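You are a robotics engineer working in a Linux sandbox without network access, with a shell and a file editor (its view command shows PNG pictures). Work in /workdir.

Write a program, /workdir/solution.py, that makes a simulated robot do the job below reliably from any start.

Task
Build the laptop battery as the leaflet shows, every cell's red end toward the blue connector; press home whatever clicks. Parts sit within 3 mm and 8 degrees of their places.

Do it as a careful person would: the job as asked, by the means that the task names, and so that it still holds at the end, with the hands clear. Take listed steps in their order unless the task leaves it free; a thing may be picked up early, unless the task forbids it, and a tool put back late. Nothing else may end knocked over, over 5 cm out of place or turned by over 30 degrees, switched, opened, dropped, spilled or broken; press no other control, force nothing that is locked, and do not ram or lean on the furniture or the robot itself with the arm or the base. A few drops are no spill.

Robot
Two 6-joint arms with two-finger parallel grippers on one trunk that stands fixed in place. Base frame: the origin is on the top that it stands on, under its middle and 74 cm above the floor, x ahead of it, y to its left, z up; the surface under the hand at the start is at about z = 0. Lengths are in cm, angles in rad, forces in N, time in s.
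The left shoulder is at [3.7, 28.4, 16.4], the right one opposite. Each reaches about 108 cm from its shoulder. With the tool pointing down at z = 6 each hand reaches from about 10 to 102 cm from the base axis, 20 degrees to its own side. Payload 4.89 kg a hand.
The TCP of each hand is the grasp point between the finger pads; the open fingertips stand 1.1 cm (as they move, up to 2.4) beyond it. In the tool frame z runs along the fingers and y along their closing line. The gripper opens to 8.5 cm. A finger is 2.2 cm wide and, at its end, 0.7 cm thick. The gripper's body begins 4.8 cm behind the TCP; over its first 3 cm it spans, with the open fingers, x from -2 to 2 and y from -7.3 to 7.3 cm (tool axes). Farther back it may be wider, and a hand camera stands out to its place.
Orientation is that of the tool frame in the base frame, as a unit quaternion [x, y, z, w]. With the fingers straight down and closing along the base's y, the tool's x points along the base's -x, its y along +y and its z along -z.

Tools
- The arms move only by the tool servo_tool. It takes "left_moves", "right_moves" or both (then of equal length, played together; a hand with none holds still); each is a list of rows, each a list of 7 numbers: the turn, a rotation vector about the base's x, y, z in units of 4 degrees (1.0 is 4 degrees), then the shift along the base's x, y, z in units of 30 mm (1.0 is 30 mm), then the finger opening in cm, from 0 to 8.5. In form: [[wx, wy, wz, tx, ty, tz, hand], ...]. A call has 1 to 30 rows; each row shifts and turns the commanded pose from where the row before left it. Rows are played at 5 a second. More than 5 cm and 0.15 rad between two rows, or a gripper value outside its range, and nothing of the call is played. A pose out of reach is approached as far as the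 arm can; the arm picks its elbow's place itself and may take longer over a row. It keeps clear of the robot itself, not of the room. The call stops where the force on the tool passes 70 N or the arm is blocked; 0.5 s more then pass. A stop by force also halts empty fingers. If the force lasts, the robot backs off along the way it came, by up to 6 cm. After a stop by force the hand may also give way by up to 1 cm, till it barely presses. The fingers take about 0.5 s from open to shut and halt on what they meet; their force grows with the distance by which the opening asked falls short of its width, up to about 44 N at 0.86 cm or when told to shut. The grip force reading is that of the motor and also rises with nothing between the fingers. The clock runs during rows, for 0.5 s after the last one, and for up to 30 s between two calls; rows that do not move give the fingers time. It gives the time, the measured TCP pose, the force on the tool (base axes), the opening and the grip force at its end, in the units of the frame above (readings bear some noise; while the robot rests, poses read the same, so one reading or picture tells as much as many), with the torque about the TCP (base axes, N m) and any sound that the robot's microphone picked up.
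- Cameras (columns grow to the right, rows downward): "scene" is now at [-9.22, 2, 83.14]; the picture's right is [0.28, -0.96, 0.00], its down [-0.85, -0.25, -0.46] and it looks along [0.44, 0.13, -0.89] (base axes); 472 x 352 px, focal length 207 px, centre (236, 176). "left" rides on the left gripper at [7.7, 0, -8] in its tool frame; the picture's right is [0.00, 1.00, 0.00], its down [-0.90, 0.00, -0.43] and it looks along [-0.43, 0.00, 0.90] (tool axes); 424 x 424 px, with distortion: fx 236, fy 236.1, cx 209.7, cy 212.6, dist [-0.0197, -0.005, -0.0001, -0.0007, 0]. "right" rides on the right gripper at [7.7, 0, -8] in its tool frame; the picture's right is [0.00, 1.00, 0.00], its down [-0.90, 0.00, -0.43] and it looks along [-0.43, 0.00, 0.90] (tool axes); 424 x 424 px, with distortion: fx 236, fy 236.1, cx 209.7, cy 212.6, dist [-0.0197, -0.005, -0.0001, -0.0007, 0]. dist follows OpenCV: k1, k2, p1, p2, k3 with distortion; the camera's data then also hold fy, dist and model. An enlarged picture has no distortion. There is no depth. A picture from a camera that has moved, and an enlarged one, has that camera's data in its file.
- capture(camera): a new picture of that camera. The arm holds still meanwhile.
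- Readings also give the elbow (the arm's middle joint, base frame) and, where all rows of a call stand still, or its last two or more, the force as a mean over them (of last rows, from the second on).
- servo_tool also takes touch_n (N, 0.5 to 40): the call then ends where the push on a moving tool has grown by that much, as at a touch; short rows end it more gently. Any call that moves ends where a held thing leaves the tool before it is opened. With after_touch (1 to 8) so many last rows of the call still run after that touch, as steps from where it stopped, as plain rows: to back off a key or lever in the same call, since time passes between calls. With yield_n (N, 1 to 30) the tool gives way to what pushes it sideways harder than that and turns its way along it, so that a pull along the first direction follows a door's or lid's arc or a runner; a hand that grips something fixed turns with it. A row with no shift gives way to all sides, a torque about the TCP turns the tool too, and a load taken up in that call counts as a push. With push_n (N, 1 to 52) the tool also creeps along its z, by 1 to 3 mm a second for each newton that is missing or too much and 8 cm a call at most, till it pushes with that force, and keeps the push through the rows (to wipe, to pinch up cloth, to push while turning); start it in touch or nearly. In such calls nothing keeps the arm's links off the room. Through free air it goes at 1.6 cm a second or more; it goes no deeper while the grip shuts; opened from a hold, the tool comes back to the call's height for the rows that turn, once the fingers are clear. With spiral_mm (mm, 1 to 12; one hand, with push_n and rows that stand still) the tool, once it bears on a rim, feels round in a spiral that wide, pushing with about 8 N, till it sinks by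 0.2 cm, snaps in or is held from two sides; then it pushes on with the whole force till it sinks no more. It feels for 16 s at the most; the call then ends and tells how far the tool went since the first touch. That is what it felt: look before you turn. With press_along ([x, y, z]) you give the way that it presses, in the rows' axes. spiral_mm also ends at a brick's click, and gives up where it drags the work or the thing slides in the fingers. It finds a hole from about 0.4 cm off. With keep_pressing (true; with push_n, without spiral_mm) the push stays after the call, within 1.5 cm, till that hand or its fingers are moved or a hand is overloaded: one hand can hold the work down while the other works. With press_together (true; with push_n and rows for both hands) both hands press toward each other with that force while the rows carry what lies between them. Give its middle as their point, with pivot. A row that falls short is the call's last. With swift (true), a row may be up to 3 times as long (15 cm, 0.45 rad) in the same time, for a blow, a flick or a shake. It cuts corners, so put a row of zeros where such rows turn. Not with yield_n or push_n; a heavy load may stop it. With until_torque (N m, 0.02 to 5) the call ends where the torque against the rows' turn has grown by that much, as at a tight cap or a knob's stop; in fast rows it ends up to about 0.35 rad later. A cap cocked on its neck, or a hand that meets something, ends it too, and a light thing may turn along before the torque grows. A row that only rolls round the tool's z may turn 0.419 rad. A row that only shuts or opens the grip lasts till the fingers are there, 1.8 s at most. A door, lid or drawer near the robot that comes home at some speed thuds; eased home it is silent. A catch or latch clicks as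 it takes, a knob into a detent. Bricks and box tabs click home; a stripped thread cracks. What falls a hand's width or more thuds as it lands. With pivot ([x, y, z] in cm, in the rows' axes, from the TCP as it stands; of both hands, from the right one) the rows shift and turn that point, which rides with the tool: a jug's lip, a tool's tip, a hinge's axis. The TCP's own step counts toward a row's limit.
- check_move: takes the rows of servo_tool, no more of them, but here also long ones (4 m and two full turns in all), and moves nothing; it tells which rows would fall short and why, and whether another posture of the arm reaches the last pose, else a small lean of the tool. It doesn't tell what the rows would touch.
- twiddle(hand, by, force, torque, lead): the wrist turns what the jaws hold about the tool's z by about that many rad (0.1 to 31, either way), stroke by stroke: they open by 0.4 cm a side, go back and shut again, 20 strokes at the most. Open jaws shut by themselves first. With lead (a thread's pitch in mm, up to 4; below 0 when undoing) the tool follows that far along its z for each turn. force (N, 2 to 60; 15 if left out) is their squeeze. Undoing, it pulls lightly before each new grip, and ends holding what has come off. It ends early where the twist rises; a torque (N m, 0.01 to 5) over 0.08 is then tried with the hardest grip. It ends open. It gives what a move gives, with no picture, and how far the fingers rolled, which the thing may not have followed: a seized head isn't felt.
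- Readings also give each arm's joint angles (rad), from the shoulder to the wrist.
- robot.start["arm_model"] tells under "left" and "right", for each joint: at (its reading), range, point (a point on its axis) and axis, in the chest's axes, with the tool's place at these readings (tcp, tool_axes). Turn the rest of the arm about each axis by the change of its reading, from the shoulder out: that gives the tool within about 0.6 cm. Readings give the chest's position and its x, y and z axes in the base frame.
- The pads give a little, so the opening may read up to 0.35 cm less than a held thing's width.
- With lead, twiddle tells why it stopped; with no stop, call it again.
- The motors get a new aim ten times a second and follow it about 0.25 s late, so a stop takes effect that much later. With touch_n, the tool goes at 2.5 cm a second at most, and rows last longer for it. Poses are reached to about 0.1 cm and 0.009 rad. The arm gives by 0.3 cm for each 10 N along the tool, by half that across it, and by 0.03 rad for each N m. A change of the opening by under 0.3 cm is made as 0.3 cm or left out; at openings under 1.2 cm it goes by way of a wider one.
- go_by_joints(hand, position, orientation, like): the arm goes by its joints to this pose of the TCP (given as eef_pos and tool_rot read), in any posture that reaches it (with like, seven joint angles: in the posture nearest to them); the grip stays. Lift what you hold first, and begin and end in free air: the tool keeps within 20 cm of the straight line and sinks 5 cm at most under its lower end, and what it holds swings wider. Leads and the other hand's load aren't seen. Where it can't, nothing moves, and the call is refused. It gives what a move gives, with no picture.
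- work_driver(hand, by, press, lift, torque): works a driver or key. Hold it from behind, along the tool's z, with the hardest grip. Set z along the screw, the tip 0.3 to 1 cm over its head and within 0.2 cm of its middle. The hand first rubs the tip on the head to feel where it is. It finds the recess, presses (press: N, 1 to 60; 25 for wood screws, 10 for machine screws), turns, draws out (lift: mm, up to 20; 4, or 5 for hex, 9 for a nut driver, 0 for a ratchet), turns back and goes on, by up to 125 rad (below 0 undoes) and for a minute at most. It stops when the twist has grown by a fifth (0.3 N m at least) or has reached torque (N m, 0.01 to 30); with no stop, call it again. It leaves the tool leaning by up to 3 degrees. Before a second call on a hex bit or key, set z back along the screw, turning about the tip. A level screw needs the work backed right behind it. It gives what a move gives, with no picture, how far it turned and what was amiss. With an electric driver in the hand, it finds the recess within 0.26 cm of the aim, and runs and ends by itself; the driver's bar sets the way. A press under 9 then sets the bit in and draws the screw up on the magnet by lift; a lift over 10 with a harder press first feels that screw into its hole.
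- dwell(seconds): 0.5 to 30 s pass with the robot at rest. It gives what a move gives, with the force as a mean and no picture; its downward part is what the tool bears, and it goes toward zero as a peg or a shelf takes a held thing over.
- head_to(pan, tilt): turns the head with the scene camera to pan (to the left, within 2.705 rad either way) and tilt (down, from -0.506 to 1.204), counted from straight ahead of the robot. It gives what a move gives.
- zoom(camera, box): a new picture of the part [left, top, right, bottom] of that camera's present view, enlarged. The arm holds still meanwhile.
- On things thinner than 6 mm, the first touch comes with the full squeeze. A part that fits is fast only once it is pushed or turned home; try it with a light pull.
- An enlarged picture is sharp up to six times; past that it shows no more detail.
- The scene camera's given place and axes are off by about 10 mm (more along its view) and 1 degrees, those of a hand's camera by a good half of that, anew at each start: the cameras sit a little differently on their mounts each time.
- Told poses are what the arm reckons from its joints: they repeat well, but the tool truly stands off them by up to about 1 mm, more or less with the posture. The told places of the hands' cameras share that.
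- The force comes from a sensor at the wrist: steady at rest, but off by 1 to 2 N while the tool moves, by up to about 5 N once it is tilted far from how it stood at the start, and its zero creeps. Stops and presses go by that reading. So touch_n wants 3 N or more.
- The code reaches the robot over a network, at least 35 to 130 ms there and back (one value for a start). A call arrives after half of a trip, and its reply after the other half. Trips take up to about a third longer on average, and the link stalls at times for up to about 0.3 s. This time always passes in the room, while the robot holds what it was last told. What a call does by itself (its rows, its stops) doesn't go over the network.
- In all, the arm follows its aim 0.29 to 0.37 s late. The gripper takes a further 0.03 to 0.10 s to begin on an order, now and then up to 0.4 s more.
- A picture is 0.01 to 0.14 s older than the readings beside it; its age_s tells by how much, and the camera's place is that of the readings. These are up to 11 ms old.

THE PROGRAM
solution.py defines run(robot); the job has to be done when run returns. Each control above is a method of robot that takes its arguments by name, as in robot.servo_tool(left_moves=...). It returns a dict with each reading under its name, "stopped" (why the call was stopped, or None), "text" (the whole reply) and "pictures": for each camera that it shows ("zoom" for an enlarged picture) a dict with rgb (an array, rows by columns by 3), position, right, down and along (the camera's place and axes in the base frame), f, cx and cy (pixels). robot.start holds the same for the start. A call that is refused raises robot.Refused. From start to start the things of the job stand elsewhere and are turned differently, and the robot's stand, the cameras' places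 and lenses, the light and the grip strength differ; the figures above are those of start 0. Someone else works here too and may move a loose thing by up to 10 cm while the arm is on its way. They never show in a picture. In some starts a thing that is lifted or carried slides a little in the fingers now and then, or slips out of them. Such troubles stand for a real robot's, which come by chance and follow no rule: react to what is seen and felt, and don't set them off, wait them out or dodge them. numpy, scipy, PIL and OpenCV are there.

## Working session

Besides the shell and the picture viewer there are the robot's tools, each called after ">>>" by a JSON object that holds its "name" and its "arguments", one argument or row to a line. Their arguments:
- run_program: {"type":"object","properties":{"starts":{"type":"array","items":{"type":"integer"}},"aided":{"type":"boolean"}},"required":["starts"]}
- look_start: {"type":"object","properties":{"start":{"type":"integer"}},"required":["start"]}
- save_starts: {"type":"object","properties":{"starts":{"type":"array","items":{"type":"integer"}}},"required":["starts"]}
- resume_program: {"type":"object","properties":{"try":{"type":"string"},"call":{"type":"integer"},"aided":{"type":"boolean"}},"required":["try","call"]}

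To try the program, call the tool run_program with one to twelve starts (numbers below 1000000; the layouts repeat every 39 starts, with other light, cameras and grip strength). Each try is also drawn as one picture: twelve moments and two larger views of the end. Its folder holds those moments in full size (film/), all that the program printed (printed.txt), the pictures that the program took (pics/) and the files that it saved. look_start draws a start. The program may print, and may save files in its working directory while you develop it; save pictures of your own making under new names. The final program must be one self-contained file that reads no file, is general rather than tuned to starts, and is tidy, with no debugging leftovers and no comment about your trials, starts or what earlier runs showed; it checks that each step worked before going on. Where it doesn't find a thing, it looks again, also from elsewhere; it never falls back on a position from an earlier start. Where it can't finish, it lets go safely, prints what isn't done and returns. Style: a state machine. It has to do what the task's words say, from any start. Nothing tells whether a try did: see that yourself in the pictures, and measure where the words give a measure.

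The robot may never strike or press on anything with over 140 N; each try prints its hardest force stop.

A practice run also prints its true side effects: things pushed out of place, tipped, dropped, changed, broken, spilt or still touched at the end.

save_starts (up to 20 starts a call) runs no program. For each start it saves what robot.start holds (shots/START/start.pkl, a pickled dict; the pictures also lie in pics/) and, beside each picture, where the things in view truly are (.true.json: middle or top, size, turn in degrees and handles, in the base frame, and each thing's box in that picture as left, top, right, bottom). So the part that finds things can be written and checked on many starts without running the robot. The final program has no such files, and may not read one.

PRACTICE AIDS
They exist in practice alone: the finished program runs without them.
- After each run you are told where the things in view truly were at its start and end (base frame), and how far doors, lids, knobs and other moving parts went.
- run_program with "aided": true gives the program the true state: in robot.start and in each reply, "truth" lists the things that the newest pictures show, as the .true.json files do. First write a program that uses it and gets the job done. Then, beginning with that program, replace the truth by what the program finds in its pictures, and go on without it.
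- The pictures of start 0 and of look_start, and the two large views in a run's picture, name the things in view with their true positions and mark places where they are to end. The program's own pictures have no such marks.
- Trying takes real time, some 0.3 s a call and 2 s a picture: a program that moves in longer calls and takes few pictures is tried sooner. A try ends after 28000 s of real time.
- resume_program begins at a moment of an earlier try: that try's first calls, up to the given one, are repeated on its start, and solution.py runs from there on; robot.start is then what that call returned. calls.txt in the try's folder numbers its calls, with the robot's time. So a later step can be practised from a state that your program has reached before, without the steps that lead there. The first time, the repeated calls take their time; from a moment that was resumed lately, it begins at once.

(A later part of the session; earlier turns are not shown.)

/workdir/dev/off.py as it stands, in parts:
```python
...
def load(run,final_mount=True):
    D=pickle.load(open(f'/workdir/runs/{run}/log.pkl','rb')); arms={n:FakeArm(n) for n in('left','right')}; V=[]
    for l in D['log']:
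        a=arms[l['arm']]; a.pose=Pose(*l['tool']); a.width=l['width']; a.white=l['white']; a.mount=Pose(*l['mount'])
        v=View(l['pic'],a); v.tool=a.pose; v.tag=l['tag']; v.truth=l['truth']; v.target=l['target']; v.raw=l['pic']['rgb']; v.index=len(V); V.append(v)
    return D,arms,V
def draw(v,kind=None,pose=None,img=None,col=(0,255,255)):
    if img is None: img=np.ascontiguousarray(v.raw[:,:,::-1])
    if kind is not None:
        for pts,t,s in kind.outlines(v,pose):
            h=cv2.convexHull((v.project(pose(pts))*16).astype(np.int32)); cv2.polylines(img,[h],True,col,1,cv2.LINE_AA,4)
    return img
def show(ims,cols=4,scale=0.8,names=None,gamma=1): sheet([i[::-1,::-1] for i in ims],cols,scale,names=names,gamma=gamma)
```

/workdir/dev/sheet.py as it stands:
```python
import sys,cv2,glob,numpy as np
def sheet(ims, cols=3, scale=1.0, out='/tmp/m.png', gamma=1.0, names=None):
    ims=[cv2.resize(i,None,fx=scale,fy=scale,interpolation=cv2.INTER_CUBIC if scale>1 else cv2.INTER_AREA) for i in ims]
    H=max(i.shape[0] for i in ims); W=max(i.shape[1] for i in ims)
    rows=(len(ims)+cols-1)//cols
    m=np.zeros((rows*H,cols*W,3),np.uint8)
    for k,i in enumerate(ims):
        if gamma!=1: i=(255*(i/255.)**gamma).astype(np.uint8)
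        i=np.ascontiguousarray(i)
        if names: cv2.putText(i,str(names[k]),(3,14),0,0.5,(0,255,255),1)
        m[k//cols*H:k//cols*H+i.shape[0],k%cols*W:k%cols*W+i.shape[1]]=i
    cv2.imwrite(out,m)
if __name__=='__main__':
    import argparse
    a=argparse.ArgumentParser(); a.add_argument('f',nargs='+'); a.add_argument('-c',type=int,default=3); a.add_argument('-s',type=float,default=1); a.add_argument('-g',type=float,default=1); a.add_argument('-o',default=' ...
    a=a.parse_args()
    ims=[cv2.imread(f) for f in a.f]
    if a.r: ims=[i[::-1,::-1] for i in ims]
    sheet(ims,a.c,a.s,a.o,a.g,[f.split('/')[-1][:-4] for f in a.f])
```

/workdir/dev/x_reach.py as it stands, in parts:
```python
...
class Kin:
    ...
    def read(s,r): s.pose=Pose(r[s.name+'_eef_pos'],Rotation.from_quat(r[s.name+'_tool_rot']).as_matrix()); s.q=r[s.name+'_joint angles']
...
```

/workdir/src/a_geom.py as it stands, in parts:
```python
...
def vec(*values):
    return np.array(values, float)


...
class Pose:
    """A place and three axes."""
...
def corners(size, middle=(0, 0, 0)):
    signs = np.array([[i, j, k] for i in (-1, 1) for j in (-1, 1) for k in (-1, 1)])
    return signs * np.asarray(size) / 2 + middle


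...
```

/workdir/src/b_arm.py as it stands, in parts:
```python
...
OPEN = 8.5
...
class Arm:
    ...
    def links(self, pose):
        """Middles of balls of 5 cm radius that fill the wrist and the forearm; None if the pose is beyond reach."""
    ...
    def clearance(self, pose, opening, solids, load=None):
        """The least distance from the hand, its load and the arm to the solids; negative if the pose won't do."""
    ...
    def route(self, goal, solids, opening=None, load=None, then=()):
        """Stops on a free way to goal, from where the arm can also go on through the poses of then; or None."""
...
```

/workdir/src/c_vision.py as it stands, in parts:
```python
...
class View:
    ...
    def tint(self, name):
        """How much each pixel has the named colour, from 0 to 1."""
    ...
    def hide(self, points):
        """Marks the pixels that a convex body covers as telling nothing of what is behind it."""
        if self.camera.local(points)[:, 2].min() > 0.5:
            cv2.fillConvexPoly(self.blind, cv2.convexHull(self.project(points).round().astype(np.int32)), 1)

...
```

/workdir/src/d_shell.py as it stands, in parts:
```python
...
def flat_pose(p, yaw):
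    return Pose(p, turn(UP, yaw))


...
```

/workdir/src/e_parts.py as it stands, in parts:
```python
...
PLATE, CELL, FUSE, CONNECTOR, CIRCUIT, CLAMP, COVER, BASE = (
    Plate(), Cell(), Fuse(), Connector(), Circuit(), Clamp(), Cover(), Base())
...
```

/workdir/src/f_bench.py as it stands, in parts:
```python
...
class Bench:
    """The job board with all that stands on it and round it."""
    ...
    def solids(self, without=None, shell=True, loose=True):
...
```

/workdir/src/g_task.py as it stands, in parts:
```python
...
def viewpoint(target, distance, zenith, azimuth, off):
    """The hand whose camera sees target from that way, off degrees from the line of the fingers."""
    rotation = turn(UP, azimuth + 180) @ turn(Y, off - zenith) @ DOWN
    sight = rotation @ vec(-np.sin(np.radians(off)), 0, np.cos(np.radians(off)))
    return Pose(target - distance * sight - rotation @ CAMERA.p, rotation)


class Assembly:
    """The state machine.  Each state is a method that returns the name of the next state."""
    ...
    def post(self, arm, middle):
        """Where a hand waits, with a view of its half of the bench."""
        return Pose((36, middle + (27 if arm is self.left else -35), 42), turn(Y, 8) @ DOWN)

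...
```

View /tmp/m.png

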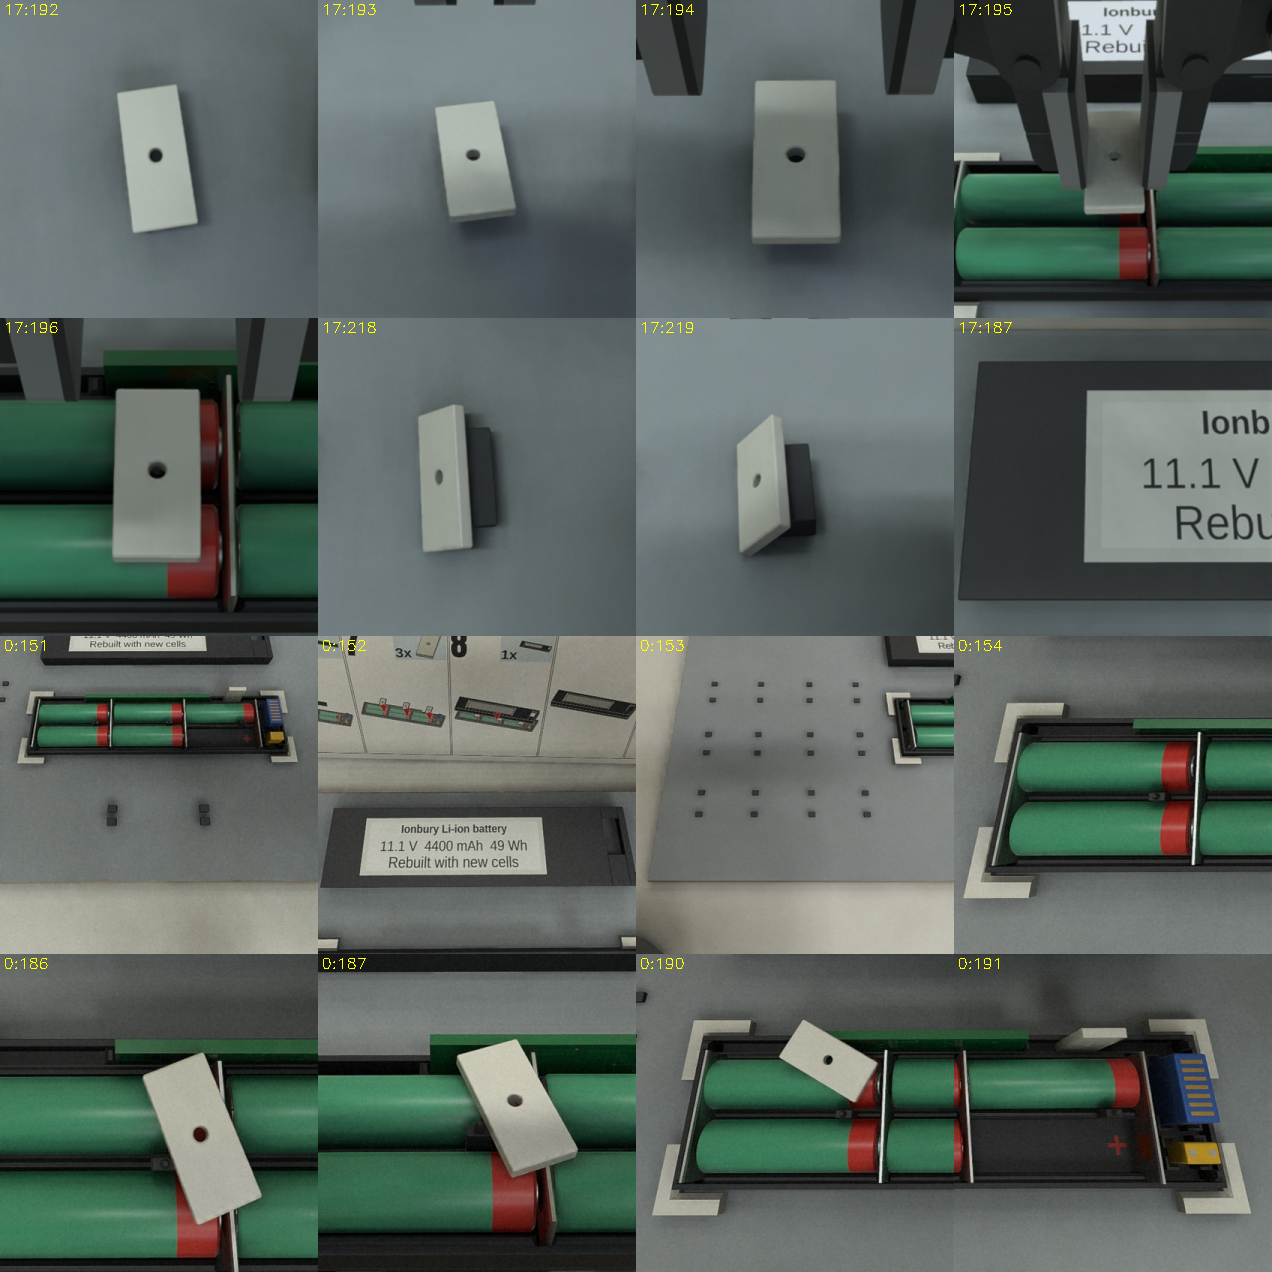

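```bash
cd /workdir && grep -h 'FINAL' runs/018_start{12,17,5}/trace.txt | cut -c1-70 | paste - - - | cut -c1-200; grep -h 'JUDGE' runs/018_start*/trace.txt | grep -E 'plate|shell' | cut -c1-100; grep -n -A25 'examine.*upper shell' runs/018_start12/trace.txt | cut -c1-150 | head -28
```

```text
   FINAL 0 contact plate [-0.02 -0.05  0.  ] 0.0 0	   FINAL 1 contact plate [-0.08 -0.05  0.  ] 0.0 0	   FINAL 2 contact plate [-0.04  0.05  0.  ] 1.0 0
   FINAL 3 contact plate [-0.1   0.05  0.  ] 0.0 0	   FINAL 4 cell [-0.15  0.05  0.  ] 0.0 0	   FINAL 5 cell [ 0.19 -0.05  0.  ] 0.0 45
   FINAL 6 cell [ 0.03 -0.05  0.  ] 0.0 45	   FINAL 7 cell [-0.06  0.05  0.  ] 0.0 45	   FINAL 8 cell [-0.02 -0.05  0.  ] -1.0 0
   FINAL 10 thermal fuse [ 0.04 -0.01  0.  ] 0.0 0	   FINAL 11 connector [ 0.05 -0.01  0.  ] 0.0 0	   FINAL 13 cell clamp [-0.1  -0.05 -0.03] 1.0 0
   FINAL 14 cell clamp [-0.06 -0.05 -0.03] 0.0 0	   FINAL 15 cell clamp [-0.12 -0.05 -0.03] 1.0 0	   FINAL 16 upper shell [ 0.    0.   -0.05] 0.0 0
   FINAL 0 contact plate [-0.02 -0.05  0.  ] -1.0 0	   FINAL 1 contact plate [-0.08 -0.05  0.  ] 0.0 0	   FINAL 2 contact plate [-0.15  0.05  0.  ] -1.0 0
   FINAL 3 contact plate [-0.1   0.05  0.  ] 0.0 8	   FINAL 4 cell [0.04 0.05 0.  ] 0.0 0	   FINAL 5 cell [-0.02  0.05  0.  ] 0.0 0
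   FINAL 6 cell [-0.17  0.05  0.  ] 0.0 0	   FINAL 7 cell [-0.06 -0.05  0.  ] 0.0 22	   FINAL 8 cell [-0.12 -0.05  0.  ] 0.0 45
   FINAL 9 cell [-0.17 -0.05  0.  ] -1.0 0	   FINAL 10 thermal fuse [-0.05 -0.01  0.  ] 0.0 0	   FINAL 11 connector [-0.04 -0.01  0.  ] -1.0 0
   FINAL 12 protection board [-0.11  0.09 -0.05] 0.0 0	   FINAL 13 cell clamp [-0.1  -0.05 -0.03] 0.0 0	   FINAL 14 cell clamp [-0.06 -0.05 -0.03] -1.0 0
   FINAL 16 upper shell [ 0.4  -0.    0.35] 0.0 1	   FINAL 0 contact plate [-0.03  0.05  0.  ] -1.0 0	   FINAL 1 contact plate [-0.08  0.05  0.  ] 0.0 0
   FINAL 2 contact plate [-0.04  0.05  0.  ] 0.0 0	   FINAL 3 contact plate [-0.   -0.05  0.  ] 2.0 0	   FINAL 4 cell [-0.05  0.05  0.  ] 0.0 0
   FINAL 5 cell [-0.11  0.05  0.  ] 0.0 0	   FINAL 6 cell [-0.17  0.05  0.  ] 0.0 0	   FINAL 7 cell [-0.16  0.05  0.  ] 0.0 0
   FINAL 8 cell [-0.12  0.05  0.  ] 0.0 0	   FINAL 10 thermal fuse [-0.06 -0.01  0.  ] 0.0 0	   FINAL 11 connector [-0.05 -0.01  0.  ] 0.0 0
   FINAL 12 protection board [-0.01 -0.    0.05] 0.0 0	   FINAL 13 cell clamp [-0.09  0.05 -0.03] -1.0 0	   FINAL 14 cell clamp [-0.06  0.05 -0.03] 1.0 0
   FINAL 15 cell clamp [-0.12  0.05 -0.03] 0.0 0	   FINAL 16 upper shell [ 0.4  -0.    0.35] 0.0 1	
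   JUDGE contact plate sup 0.88 off [-0.06 -0.01 -0.02] deg 5.7 standing 0.00 home False
   JUDGE contact plate sup 0.87 off [ 0.03 -0.02  0.08] deg 0.3 standing 0.00 home False
   JUDGE contact plate sup 0.88 off [0.09 0.03 0.06] deg 0.2 standing 0.00 home False
   JUDGE contact plate sup 0.78 off [0.03 0.05 0.02] deg 0.5 standing 0.00 home False
   JUDGE upper shell sup 0.27 off [-0.13 -0.26 -0.08] deg 1.3 standing 0.00 home False
   JUDGE contact plate sup 0.78 off [-0.06 -0.02  0.18] deg 0.6 standing 0.00 home False
   JUDGE contact plate sup 0.84 off [-0.01  0.03  0.09] deg 0.4 standing 0.00 home False
   JUDGE contact plate sup 0.82 off [-0.04  0.05  0.08] deg 0.5 standing 0.00 home False
   JUDGE contact plate sup 0.71 off [-0.03 -0.01  0.1 ] deg 3.7 standing 0.00 home False
   JUDGE upper shell sup 0.61 off [-0.55 -0.04  0.07] deg 0.6 standing 0.03 home True
   JUDGE contact plate sup 0.83 off [-0.01  0.01  0.03] deg 0.8 standing 0.00 home False
   JUDGE contact plate sup 0.87 off [ 0.06 -0.03 -0.01] deg 0.2 standing 0.00 home False
   JUDGE contact plate sup 0.87 off [ 0.04  0.02 -0.02] deg 0.5 standing 0.00 home False
   JUDGE contact plate sup 0.73 off [ 0.01 -0.05 -0.03] deg 1.1 standing 0.00 home False
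   JUDGE upper shell sup 0.61 off [0.14 0.1  0.11] deg 0.5 standing 0.40 home False
   JUDGE contact plate sup 0.88 off [ 0.04 -0.04  0.05] deg 0.4 standing 0.00 home False
   JUDGE contact plate sup 0.86 off [-0.01  0.08  0.04] deg 0.5 standing 0.00 home False
   JUDGE contact plate sup 0.90 off [ 0.   -0.03  0.02] deg 0.6 standing 0.00 home False
   JUDGE contact plate sup 0.73 off [ 0.08 -0.04  0.07] deg 3.2 standing 0.00 home False
   JUDGE upper shell sup 0.72 off [0.26 0.13 0.12] deg 0.9 standing 0.45 home False
365:[examine] t=1025 call=852 upper shell [0. 0.]
366-   recognise per shell v[199, 200] #245 sup 0.86 [46.02 10.62  1.76] y93.1 t0.0 R2[0. 0. 1.] T[46.0, 10.7, 1.8] y93 t0
367-   plan right fit cost 0.4 open 7.00 roll 52 z[-0.  0. -1.]
368-[pick] t=1028 call=859 
369-   #246 per shell v[201] sup 0.96 [46.03 10.56  1.75] y93.1 t0.0 d[ 0.01 -0.05 -0.  ] w[-0.   0.  -0.1] T[46.0, 10.7, 1.8] y93 t0
370-[insert] t=1042 call=866 
371-   #247 per shell v[202] sup 0.93 [34.95 10.45  6.45] y-89.5 t0.6 d[-0.04 -0.04  0.14] w[-0.1  0.4 -0.5] T[35.0, 10.3, 6.6] y-90 t1
372-   #248 per shell v[202] sup 0.94 [34.95 10.45  6.44] y-89.5 t0.6 d[-0.04 -0.04  0.16] w[-0.1  0.4 -0.5] T[35.0, 10.3, 6.6] y-90 t1
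373-   HOLD per shell truth-expected (tool axes) [-0.19  0.01 -0.01] tilt 1; taken [-0.04 -0.04  0.14]
374-   feel (8,) touch left [0.08 0.05 1.31] F [ 1.2 -0.5  1.3] w 5.6  gap 0.89
375-   feel (8,) touch left [0.07 0.04 1.33] F [ 1.7 -0.5  0.6] w 5.6  gap 0.91
376-   feel (8,) touch left [0.   0.07 0.5 ] F [ 1.6 -0.3  1.2] w 5.6  gap 0.08
377-[press] t=1075 call=884 
378-   feel (5,) touch left [-0.03  0.02  0.74] F [ 1.6 -0.6  0.5] w 0.0 
379-   !! heard: snap t=1083.2 [34.91 10.49  5.92]
380-   push True F [-0.4 -2.7 18.4] dz -0.17
381-   feel (5,) touch left [0.02 0.05 0.63] F [ 1.3 -0.4  0.8] w 0.0 
382-   feel (5,) touch left [ 0.   -0.02  0.6 ] F [ 1.7 -0.5  0.7] w 0.0 
383-   feel (5,) touch left [-0.02 -0.    0.62] F [ 1.5 -0.1  1. ] w 0.0 
384-[check] t=1103 call=900 
385-   #249 wer shell v[204, 205] sup 0.41 [34.83  9.97  0.88] y-89.8 t0.0 d[-0.07 -0.48  0.  ] w[-0.  -0.   0.1] T[34.9, 10.5, 2.2] y-90 t0
386-   #250 per shell v[203, 206] sup 0.61 [34.79 10.52  2.8 ] y-89.9 t0.5 d[-0.55 -0.04  0.07] w[-0.4 -0.3 -0.1] T[34.9, 10.5, 2.8] y-90 t0
387-   JUDGE upper shell sup 0.61 off [-0.55 -0.04  0.07] deg 0.6 standing 0.03 home True
388-[leave] t=1106 call=905 
389-The battery is built.
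390-   FINAL 0 contact plate [-0.02 -0.05  0.  ] 0.0 0
```

```bash
cd /workdir && grep -n -A22 'examine.*upper shell' runs/018_start17/trace.txt | cut -c1-150 | head -24; cat > /tmp/a.py <<'E'
import pickle,numpy as np,glob
for run in sorted(glob.glob('/workdir/runs/01[78]_*')):
    try: D=pickle.load(open(run+'/log.pkl','rb'))
    except: continue
    H={}
    for i,l in enumerate(D['log']):
        sh=[t for t in l['truth'] if 'lower batt' in t['name']]
        if not sh: continue
        c=np.array(sh[0]['centre'])
        for t in l['truth']:
            if 'plate' in t['name']:
                d=np.array(t['centre'])-c
                if abs(d[0])<1 and abs(d[1])<12 and t['centre'][2]<2.5:
                    k=int(round((-d[1]+11.175)/6.86)); h=H.setdefault(k,[])
                    if not h or h[-1][2]!=t['tilt']: h.append((i,l['tag'],t['tilt'],round(-d[1],1)))
    print(run[-11:],H)
E
python3 /tmp/a.py
```

```text
410:[examine] t=1170 call=989 upper shell [0. 0.]
411-   #270 wer shell v[238, 239] sup 0.54 [29.98  5.44  0.96] y-90.1 t0.0 d[ 0.02 -0.01  0.  ] w[-0.  0. -0.] T[29.9, 5.5, 2.2] y-90 t0
412-   recognise per shell v[240, 241] #272 sup 0.71 [39.59  5.49  1.81] y-90.0 t0.0 R2[0. 0. 1.] T[39.5, 5.5, 1.8] y-90 t0
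413-   plan right fit cost 0.4 open 7.00 roll 48 z[ 0. -0. -1.]
414-[pick] t=1181 call=1002 
415-   #273 per shell v[242] sup 0.72 [39.61  5.65  1.81] y-90.0 t0.1 d[ 0.03  0.15 -0.  ] w[-0. -0. -0.] T[39.5, 5.5, 1.8] y-90 t0
416-[insert] t=1195 call=1009 
417-   #274 per shell v[243] sup 0.91 [29.99  5.4   6.62] y-90.3 t0.5 d[-0.01 -0.1   0.1 ] w[-0.1 -0.1 -0. ] T[29.8, 5.2, 6.7] y-90 t0
418-   #275 per shell v[243] sup 0.91 [29.99  5.41  6.59] y-90.3 t0.5 d[-0.02 -0.1   0.13] w[-0.1 -0.2 -0.1] T[29.8, 5.2, 6.7] y-90 t0
419-   HOLD per shell truth-expected (tool axes) [0.2  0.08 0.02] tilt 0; taken [-0.01 -0.1   0.1 ]
420-   feel (8,) touch left [-0.03  0.02  1.39] F [-0.2 -0.9  1.9] w 5.6  gap 0.97
421-   feel (8,) touch left [ 0.04 -0.01  1.09] F [-0.6 -0.1  1.6] w 5.6  gap 0.67
422-   feel (8,) touch left [ 0.04 -0.    1.36] F [ 0.1 -0.6  1. ] w 5.6  gap 0.94
423-   feel (8,) touch left [-0.06 -0.02  1.39] F [-0.3 -0.8  0.8] w 5.6  gap 0.97
424-   feel (8,) touch left [-0.02  0.04  1.4 ] F [-0.1 -0.4  0.9] w 5.6  gap 0.98
425-   feel (8,) touch left [ 0.03 -0.03  1.31] F [ 0.2 -0.5  1.2] w 5.6  gap 0.89
426-   feel (8,) touch left [ 0.03 -0.01  1.37] F [-0.7  0.1  0.6] w 5.6  gap 0.95
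427-   feel (8,) touch left [-0.03  0.05  0.68] F [ 0.6 -1.4  1. ] w 5.6  gap 0.26
428-[press] t=1252 call=1041 
429-   feel (5,) touch left [0.04 0.07 0.89] F [-0.3 -0.8  1.2] w 0.0 
430-   push False F [-6.7 -9.2 50.1] dz -0.10
431-   feel (5,) touch left [-0.05 -0.03  0.86] F [-0.2 -0.4  0.9] w 0.0 
432-   feel (5,) touch left [0.04 0.01 1.01] F [-0.1 -1.2  1. ] w 0.0 
/017_start0 {0: [(25, 'insert', 0, np.float64(-11.2)), (33, 'check', 6, np.float64(-11.1)), (40, 'check', 9, np.float64(-11.3)), (47, 'examine', 0, np.float64(-11.2))], 1: [(32, 'insert', 7, np.float64(-4.4)), (40, 'check', 9, np.float64(-4.4)), (46, 'search', 14, np.float64(-4.5))], 2: [(39, 'insert', 8, np.float64(2.4)), (46, 'search', 7, np.float64(2.4))], 3: [(46, 'search', 24, np.float64(9.1))]}
017_start12 {0: [(25, 'insert', 0, np.float64(-11.2)), (33, 'check', 1, np.float64(-11.2)), (40, 'check', 0, np.float64(-11.2))], 1: [(32, 'insert', 0, np.float64(-4.3))], 2: [(39, 'insert', 6, np.float64(2.6)), (46, 'search', 0, np.float64(2.5))], 3: [(46, 'search', 9, np.float64(9.3))]}
017_start17 {0: [(25, 'insert', 0, np.float64(-11.2))], 1: [(36, 'insert', 2, np.float64(-4.4)), (44, 'check', 0, np.float64(-4.4))], 2: [(43, 'insert', 8, np.float64(2.5))]}
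/017_start4 {0: [(25, 'insert', 0, np.float64(-11.2)), (33, 'check', 2, np.float64(-11.2)), (40, 'check', 0, np.float64(-11.1)), (78, 'insert', 9, np.float64(-11.3)), (115, 'check', 0, np.float64(-11.2))], 1: [(32, 'insert', 2, np.float64(-4.4)), (40, 'check', 0, np.float64(-4.4)), (55, 'insert', 6, np.float64(-4.2)), (62, 'insert', 0, np.float64(-4.3)), (115, 'check', 3, np.float64(-4.3)), (143, 'check', 0, np.float64(-4.4))], 2: [(39, 'insert', 7, np.float64(2.4)), (48, 'check', 0, np.float64(2.6))], 3: [(46, 'insert', 8, np.float64(9.3)), (64, 'check', 11, np.float64(9.3)), (69, 'insert', 0, np.float64(9.5))]}
/018_start0 {0: [(31, 'insert', 6, np.float64(-11.1)), (41, 'check', 7, np.float64(-11.3)), (68, 'insert', 8, np.float64(-11.3)), (77, 'check', 9, np.float64(-11.3)), (85, 'check', 10, np.float64(-11.3)), (92, 'insert', 11, np.float64(-11.3)), (101, 'check', 12, np.float64(-11.3)), (123, 'check', 0, np.float64(-11.3)), (208, 'check', 2, np.float64(-11.2))], 1: [(40, 'insert', 0, np.float64(-4.3)), (68, 'insert', 5, np.float64(-4.2)), (76, 'insert', 0, np.float64(-4.3)), (171, 'search', 1, np.float64(-4.3)), (189, 'search', 0, np.float64(-4.3)), (200, 'check', 1, np.float64(-4.3)), (208, 'check', 0, np.float64(-4.4)), (218, 'check', 2, np.float64(-4.4))], 2: [(49, 'insert', 0, np.float64(2.5)), (209, 'check', 10, np.float64(2.6))], 3: [(58, 'insert', 0, np.float64(9.4)), (201, 'check', 14, np.float64(9.5)), (207, 'insert', 0, np.float64(9.4))]}
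018_start12 {0: [(31, 'insert', 0, np.float64(-11.2)), (74, 'insert', 8, np.float64(-11.3)), (81, 'insert', 9, np.float64(-11.3)), (107, 'check', 12, np.float64(-11.3)), (180, 'check', 0, np.float64(-11.2))], 1: [(40, 'insert', 0, np.float64(-4.3)), (82, 'insert', 6, np.float64(-4.4)), (98, 'insert', 0, np.float64(-4.3)), (179, 'insert', 1, np.float64(-4.4)), (180, 'check', 0, np.float64(-4.3))], 2: [(49, 'insert', 0, np.float64(2.6)), (90, 'insert', 3, np.float64(2.6)), (92, 'check', 2, np.float64(2.6)), (106, 'insert', 0, np.float64(2.6)), (187, 'insert', 1, np.float64(2.5)), (189, 'check', 0, np.float64(2.5))], 3: [(58, 'insert', 0, np.float64(9.4))]}
018_start17 {0: [(44, 'insert', 0, np.float64(-11.2))], 1: [(53, 'insert', 0, np.float64(-4.4)), (87, 'insert', 9, np.float64(-4.2)), (95, 'insert', 0, np.float64(-4.3)), (159, 'check', 2, np.float64(-4.3)), (176, 'check', 1, np.float64(-4.3)), (182, 'insert', 0, np.float64(-4.3))], 2: [(62, 'insert', 0, np.float64(2.5)), (95, 'insert', 2, np.float64(2.6)), (103, 'insert', 1, np.float64(2.6)), (105, 'check', 0, np.float64(2.6)), (160, 'check', 3, np.float64(2.5)), (174, 'insert', 2, np.float64(2.5)), (182, 'insert', 1, np.float64(2.5)), (183, 'insert', 2, np.float64(2.5)), (198, 'check', 0, np.float64(2.5))], 3: [(71, 'insert', 0, np.float64(9.4)), (158, 'insert', 11, np.float64(9.5)), (175, 'insert', 13, np.float64(9.5)), (177, 'check', 14, np.float64(9.5)), (198, 'check', 7, np.float64(9.3)), (206, 'check', 8, np.float64(9.3))]}
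/018_start5 {0: [(31, 'insert', 0, np.float64(-11.2)), (68, 'insert', 1, np.float64(-11.2)), (75, 'insert', 0, np.float64(-11.2))], 1: [(40, 'insert', 1, np.float64(-4.3)), (48, 'insert', 0, np.float64(-4.3))], 2: [(49, 'insert', 0, np.float64(2.5))], 3: [(58, 'insert', 0, np.float64(9.3))]}
```

```bash
cd /workdir && cat dev/x_reach.py | head -60; grep -n 'no free way' -B6 runs/018_start12/trace.txt | cut -c1-140 | head -30; cat > /tmp/b.py <<'E'
exec(open('/workdir/dev/off.py').read())
st=pickle.load(open('/workdir/shots/12/start.pkl','rb'))
class R:
    start=st
    class Refused(Exception): pass
    def check_move(s,**k): return {'text':'every row is in reach'}
A=Assembly(R()); A.bench=Bench(flat_pose((34.8,10.5,1),-90)); A.bench.leaflet_width=43
for arm in (A.left,A.right):
  arm.aim=A.post(arm,10.5)
  for target in (vec(20.1,47.4,1.9),vec(26.5,47.6,1.9),vec(21.7,41.2,1.9),vec(17.5,41.5,1.9)):
    for zenith,leeway in((6,180),(35,60)):
        n=[0,0,0,0]
        for far in (1,1.4):
          for swing in range(-150,181,30):
            if abs(swing)>leeway: continue
            for steeper in (0,14):
              for off in (6,22):
                g=viewpoint(target,19*far,zenith+steeper,180+swing,off); n[0]+=1
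                if arm.links(g) is None: continue
                n[1]+=1
                if arm.clearance(g,OPEN,A.bench.solids()+A.bases)>1.2:
                    n[2]+=1
                    n[3]+= arm.route(g,A.bench.solids()) is not None
        print(arm.name,target,zenith,n)
E
python3 /tmp/b.py
```

```text
np.set_printoptions(precision=2,suppress=True,linewidth=200)
import pickle
class Kin:
    def __init__(s,robot,name):
        m=robot.start['arm_model'][name]; pt=np.array(m['point']); n=np.array(m['axis'][1])
        s.base=np.array(robot.start['chest position'])+pt[0]; s.side=(np.array(m['tcp'])-pt[0])@n
        s.side=np.sign(s.side)*13.35; s.name=name; s.robot=robot; s.read(robot.start)
    def read(s,r): s.pose=Pose(r[s.name+'_eef_pos'],Rotation.from_quat(r[s.name+'_tool_rot']).as_matrix()); s.q=r[s.name+'_joint angles']
    def a5(s,p,z):
        d=(p-24.2*z-s.base)[:2]; r=max(np.linalg.norm(d),14)
        pan=np.arctan2(d[1],d[0])-np.arcsin(s.side/r)
        return unit(np.cross(z,vec(-np.sin(pan),np.cos(pan),0)))
    def roll(s,P):
        a=s.a5(P.p,P.R[:,2]); x=-P.R[:,0]
        return np.degrees(np.arctan2(np.cross(a,x)@-P.R[:,2],a@x))
    def make(s,p,z,roll):
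        return Pose(p,axes(-turn(-z,roll)@s.a5(p,z),z))
    def rows(s,poses,g=3):
        out=[]; c=s.pose
        for P in poses:
            out.append([float(x) for x in list(np.degrees(rotvec(P.R@c.R.T))/4)+list((P.p-c.p)/3)+[g]]); c=P
        return out
    def path(s,A,B,n):
        ra,rb=s.roll(A),s.roll(B)
        return [s.make(A.p+(B.p-A.p)*t,unit(A.R[:,2]*(1-t)+B.R[:,2]*t),ra+(rb-ra)*t) for t in np.arange(1,n+1)/n]
    def go(s,B):
        n=int(max(s.pose.cm_from(B)/4,abs(s.roll(B)-s.roll(s.pose))/5,3))+1
        R=s.rows(s.path(s.pose,B,n))
        for i in range(0,len(R),30):
            r=s.robot.servo_tool(**{s.name+'_moves':R[i:i+30]}); s.read(r)
        print(s.name,'at',s.pose.p,s.q,round(s.roll(s.pose)),r['stopped'],r[s.name+'_elbow'])
    def check(s,B):
        H=B.raised(8)
        t=s.robot.check_move(**{s.name+'_moves':s.rows(s.path(s.pose,H,5)+[B])})['text']
        if 'every row' in t: return 'o'
        return 'b' if "robot's body" in t else 'a' if 'other arm' in t else 'j' if 'joint' in t else 's' if 'itself' in t else print(t[:160]) or '?'
def run(robot):
    L,R=Kin(robot,'left'),Kin(robot,'right')
    R.go(Pose((40,-35,30),DOWN)); L.go(Pose((38,35,30),DOWN))
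    pts=((16.9,36.4),(17.5,41.5),(17.5,32.4),(22.6,34.4),(22,47))
    rolls=(-165,-120,-80,-40,0,40,80,120,165)
    for p in pts[:4]:
        b=bearing(vec(*p)-L.base[:2])
        for tilt in (20,40):
            line=[]
            for az in (-50,0,50):
                z=-(turn(UP,b+az)@turn(Y,tilt)@UP)
                line.append(''.join(L.check(L.make(vec(*p,3.8),z,r)) for r in rolls))
            print('L',p,tilt,' | '.join(line),flush=True)
    for park in ((30,20,55),(20,8,65)):
        L.go(L.make(vec(*park),-UP,0))
        for p in pts:
            line=[]
            for tilt,az in ((0,0),(20,-45)):
                z=-(turn(UP,az)@turn(Y,tilt)@UP)
                line.append(''.join(R.check(R.make(vec(*p,3.8),z,r)) for r in rolls))
            print('R',p,' | '.join(line),flush=True)
    robot.capture(camera='scene'); robot.capture(camera='left')
167-   #131 wer shell v[107, 108] sup 0.67 [34.92 10.5   1.05] y-89.9 t0.0 d[ 0.04 -0.01  0.  ] w[ 0.   0.  -0.1] T[34.9, 10.5, 2.2] y-90 t0
168-   #132 cell v[106, 109] sup 0.51 [33.55 11.16  2.23] y-89.8 t1.2 d[ 0.22 -0.03  0.08] w[0.1 1.2 0.1] T[33.5, 11.4, 2.1] y-90 t0
169-   JUDGE cell sup 0.51 off [ 0.22 -0.03  0.08] deg 1.2 standing 0.00 home False
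170-[examine] t=508 call=418 cell [ 5.97 -1.35]
171-   #133 wer shell v[111, 112] sup 0.71 [34.88 10.4   0.88] y-89.9 t0.0 d[-0.04 -0.1  -0.  ] w[ 0. -0.  0.] T[34.9, 10.5, 2.2] y-90 t0
172-[examine] t=532 call=436 cell [ 5.97 -1.35]
173:examine: no free way for the left arm
174-[recover] t=532 call=438 
175-[examine] t=532 call=438 cell [ 5.97 -1.35]
176:examine: no free way for the left arm
177-[recover] t=532 call=440 
178-[examine] t=532 call=440 cell [ 5.97 -1.35]
179:examine: no free way for the left arm
180-[recover] t=532 call=442 
181-[examine] t=532 call=442 cell [ 5.97 -1.35]
182:examine: no free way for the left arm
183-[recover] t=532 call=444 
184-[examine] t=532 call=444 cell [ 5.97 -1.35]
185:examine: no free way for the left arm
186-[recover] t=532 call=446 
187-[examine] t=532 call=446 cell [ 5.97 -1.35]
188:examine: no free way for the left arm
left [20.1 47.4  1.9] 6 [96, 7, 7, 7]
left [20.1 47.4  1.9] 35 [40, 3, 0, 0]
left [26.5 47.6  1.9] 6 [96, 42, 40, 40]
left [26.5 47.6  1.9] 35 [40, 5, 5, 5]
left [21.7 41.2  1.9] 6 [96, 9, 9, 9]
left [21.7 41.2  1.9] 35 [40, 1, 0, 0]
left [17.5 41.5  1.9] 6 [96, 0, 0, 0]
left [17.5 41.5  1.9] 35 [40, 1, 0, 0]
right [20.1 47.4  1.9] 6 [96, 31, 9, 9]
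right [20.1 47.4  1.9] 35 [40, 20, 0, 0]
right [26.5 47.6  1.9] 6 [96, 17, 16, 16]
right [26.5 47.6  1.9] 35 [40, 18, 6, 6]
right [21.7 41.2  1.9] 6 [96, 77, 37, 37]
right [21.7 41.2  1.9] 35 [40, 25, 0, 0]
right [17.5 41.5  1.9] 6 [96, 77, 10, 10]
right [17.5 41.5  1.9] 35 [40, 25, 0, 0]
```

```bash
cd /workdir && cat > /tmp/a.py <<'E'
exec(open('/workdir/dev/off.py').read())
ims=[];N=[]
D,arms,V=load('018_start0')
for i in (30,31,34,57,58,61): 
    im=draw(V[i]); ims.append(im); N.append('0:%d %s'%(i,V[i].tag))
show(ims,3,1.0,names=N,gamma=0.55)
E
python3 /tmp/a.py; grep -n 'def sheet' -A18 dev/sheet.py
```

```text
2:def sheet(ims, cols=3, scale=1.0, out='/tmp/m.png', gamma=1.0, names=None):
3-    ims=[cv2.resize(i,None,fx=scale,fy=scale,interpolation=cv2.INTER_CUBIC if scale>1 else cv2.INTER_AREA) for i in ims]
4-    H=max(i.shape[0] for i in ims); W=max(i.shape[1] for i in ims)
5-    rows=(len(ims)+cols-1)//cols
6-    m=np.zeros((rows*H,cols*W,3),np.uint8)
7-    for k,i in enumerate(ims):
8-        if gamma!=1: i=(255*(i/255.)**gamma).astype(np.uint8)
9-        i=np.ascontiguousarray(i)
10-        if names: cv2.putText(i,str(names[k]),(3,14),0,0.5,(0,255,255),1)
11-        m[k//cols*H:k//cols*H+i.shape[0],k%cols*W:k%cols*W+i.shape[1]]=i
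12-    cv2.imwrite(out,m)
13-if __name__=='__main__':
14-    import argparse
15-    a=argparse.ArgumentParser(); a.add_argument('f',nargs='+'); a.add_argument('-c',type=int,default=3); a.add_argument('-s',type=float,default=1); a.add_argument('-g',type=float,default=1); a.add_argument('-o',default='/tmp/m.png'); a.add_argument('-r',action='store_true')
16-    a=a.parse_args()
17-    ims=[cv2.imread(f) for f in a.f]
18-    if a.r: ims=[i[::-1,::-1] for i in ims]
19-    sheet(ims,a.c,a.s,a.o,a.g,[f.split('/')[-1][:-4] for f in a.f])
```

View /tmp/m.png

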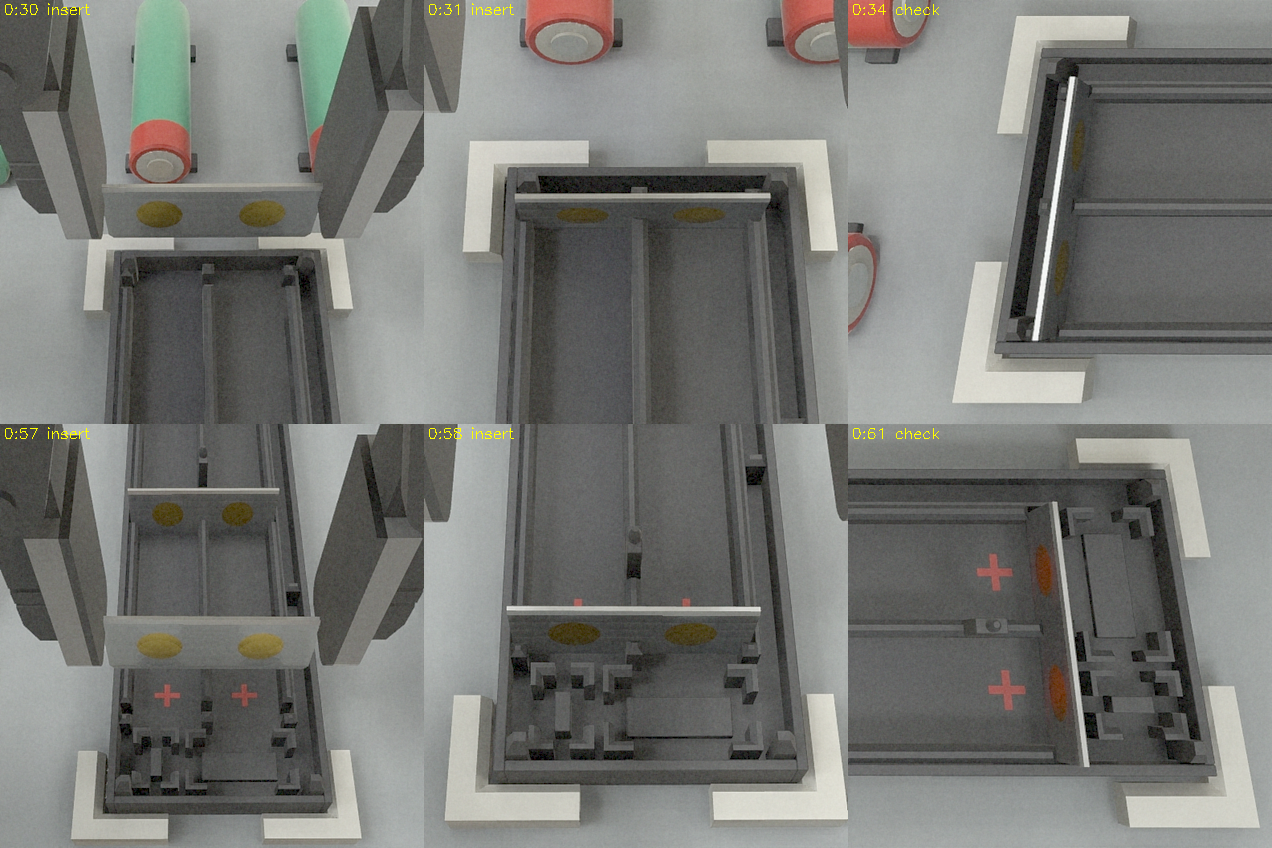

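```bash
cd /workdir && cat > /tmp/a.py <<'E'
exec(open('/workdir/dev/off.py').read())
for run in ('018_start0','018_start12','018_start17','018_start5','017_start4'):
    D,arms,V=load(run)
    for name,K in (('cell',CELL),('protection board',CIRCUIT)):
      for armn in ('left','right'):
        H=[]
        for f in D['fits']:
            if f['kind']==name and f['state']=='examine' and f['support']>0.6 and len(f['views'])>1:
                for i in f['views']:
                    v=V[i]
                    if v.arm.name!=armn: continue
                    v.blind[:]=0; v.hide(Pose(*f['pose'])(corners(K.size*(0.6,0.8,0.8))))
                    m=(v.blind>0)&(v.tint('green')>0.5); H.append(np.column_stack([v.hue[m],v.saturation[m],v.value[m]/np.median(v.value)]))
        if H:
            H=np.vstack(H); print(run,armn,name[:5],'hue',np.percentile(H[:,0],[5,50,95]).round(),'sat',np.percentile(H[:,1],[5,50,95]),'val',np.percentile(H[:,2],[5,50,95]))
E
python3 /tmp/a.py
```

```text
018_start0 left cell hue [152. 156. 159.] sat [0.36 0.49 0.53] val [0.54 0.97 1.19]
018_start0 right prote hue [139. 144. 148.] sat [0.29 0.5  0.59] val [0.43 0.53 0.96]
018_start12 left cell hue [151. 154. 157.] sat [0.35 0.48 0.52] val [0.59 0.94 1.2 ]
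018_start12 right prote hue [140. 145. 147.] sat [0.28 0.51 0.61] val [0.44 0.52 1.  ]
018_start17 left cell hue [151. 154. 157.] sat [0.37 0.49 0.53] val [0.55 0.93 1.16]
018_start17 right prote hue [140. 147. 151.] sat [0.31 0.5  0.61] val [0.39 0.47 0.97]
018_start5 left cell hue [147. 153. 156.] sat [0.36 0.48 0.52] val [0.54 0.91 1.16]
018_start5 right prote hue [138. 144. 149.] sat [0.32 0.45 0.56] val [0.44 0.51 0.95]
```

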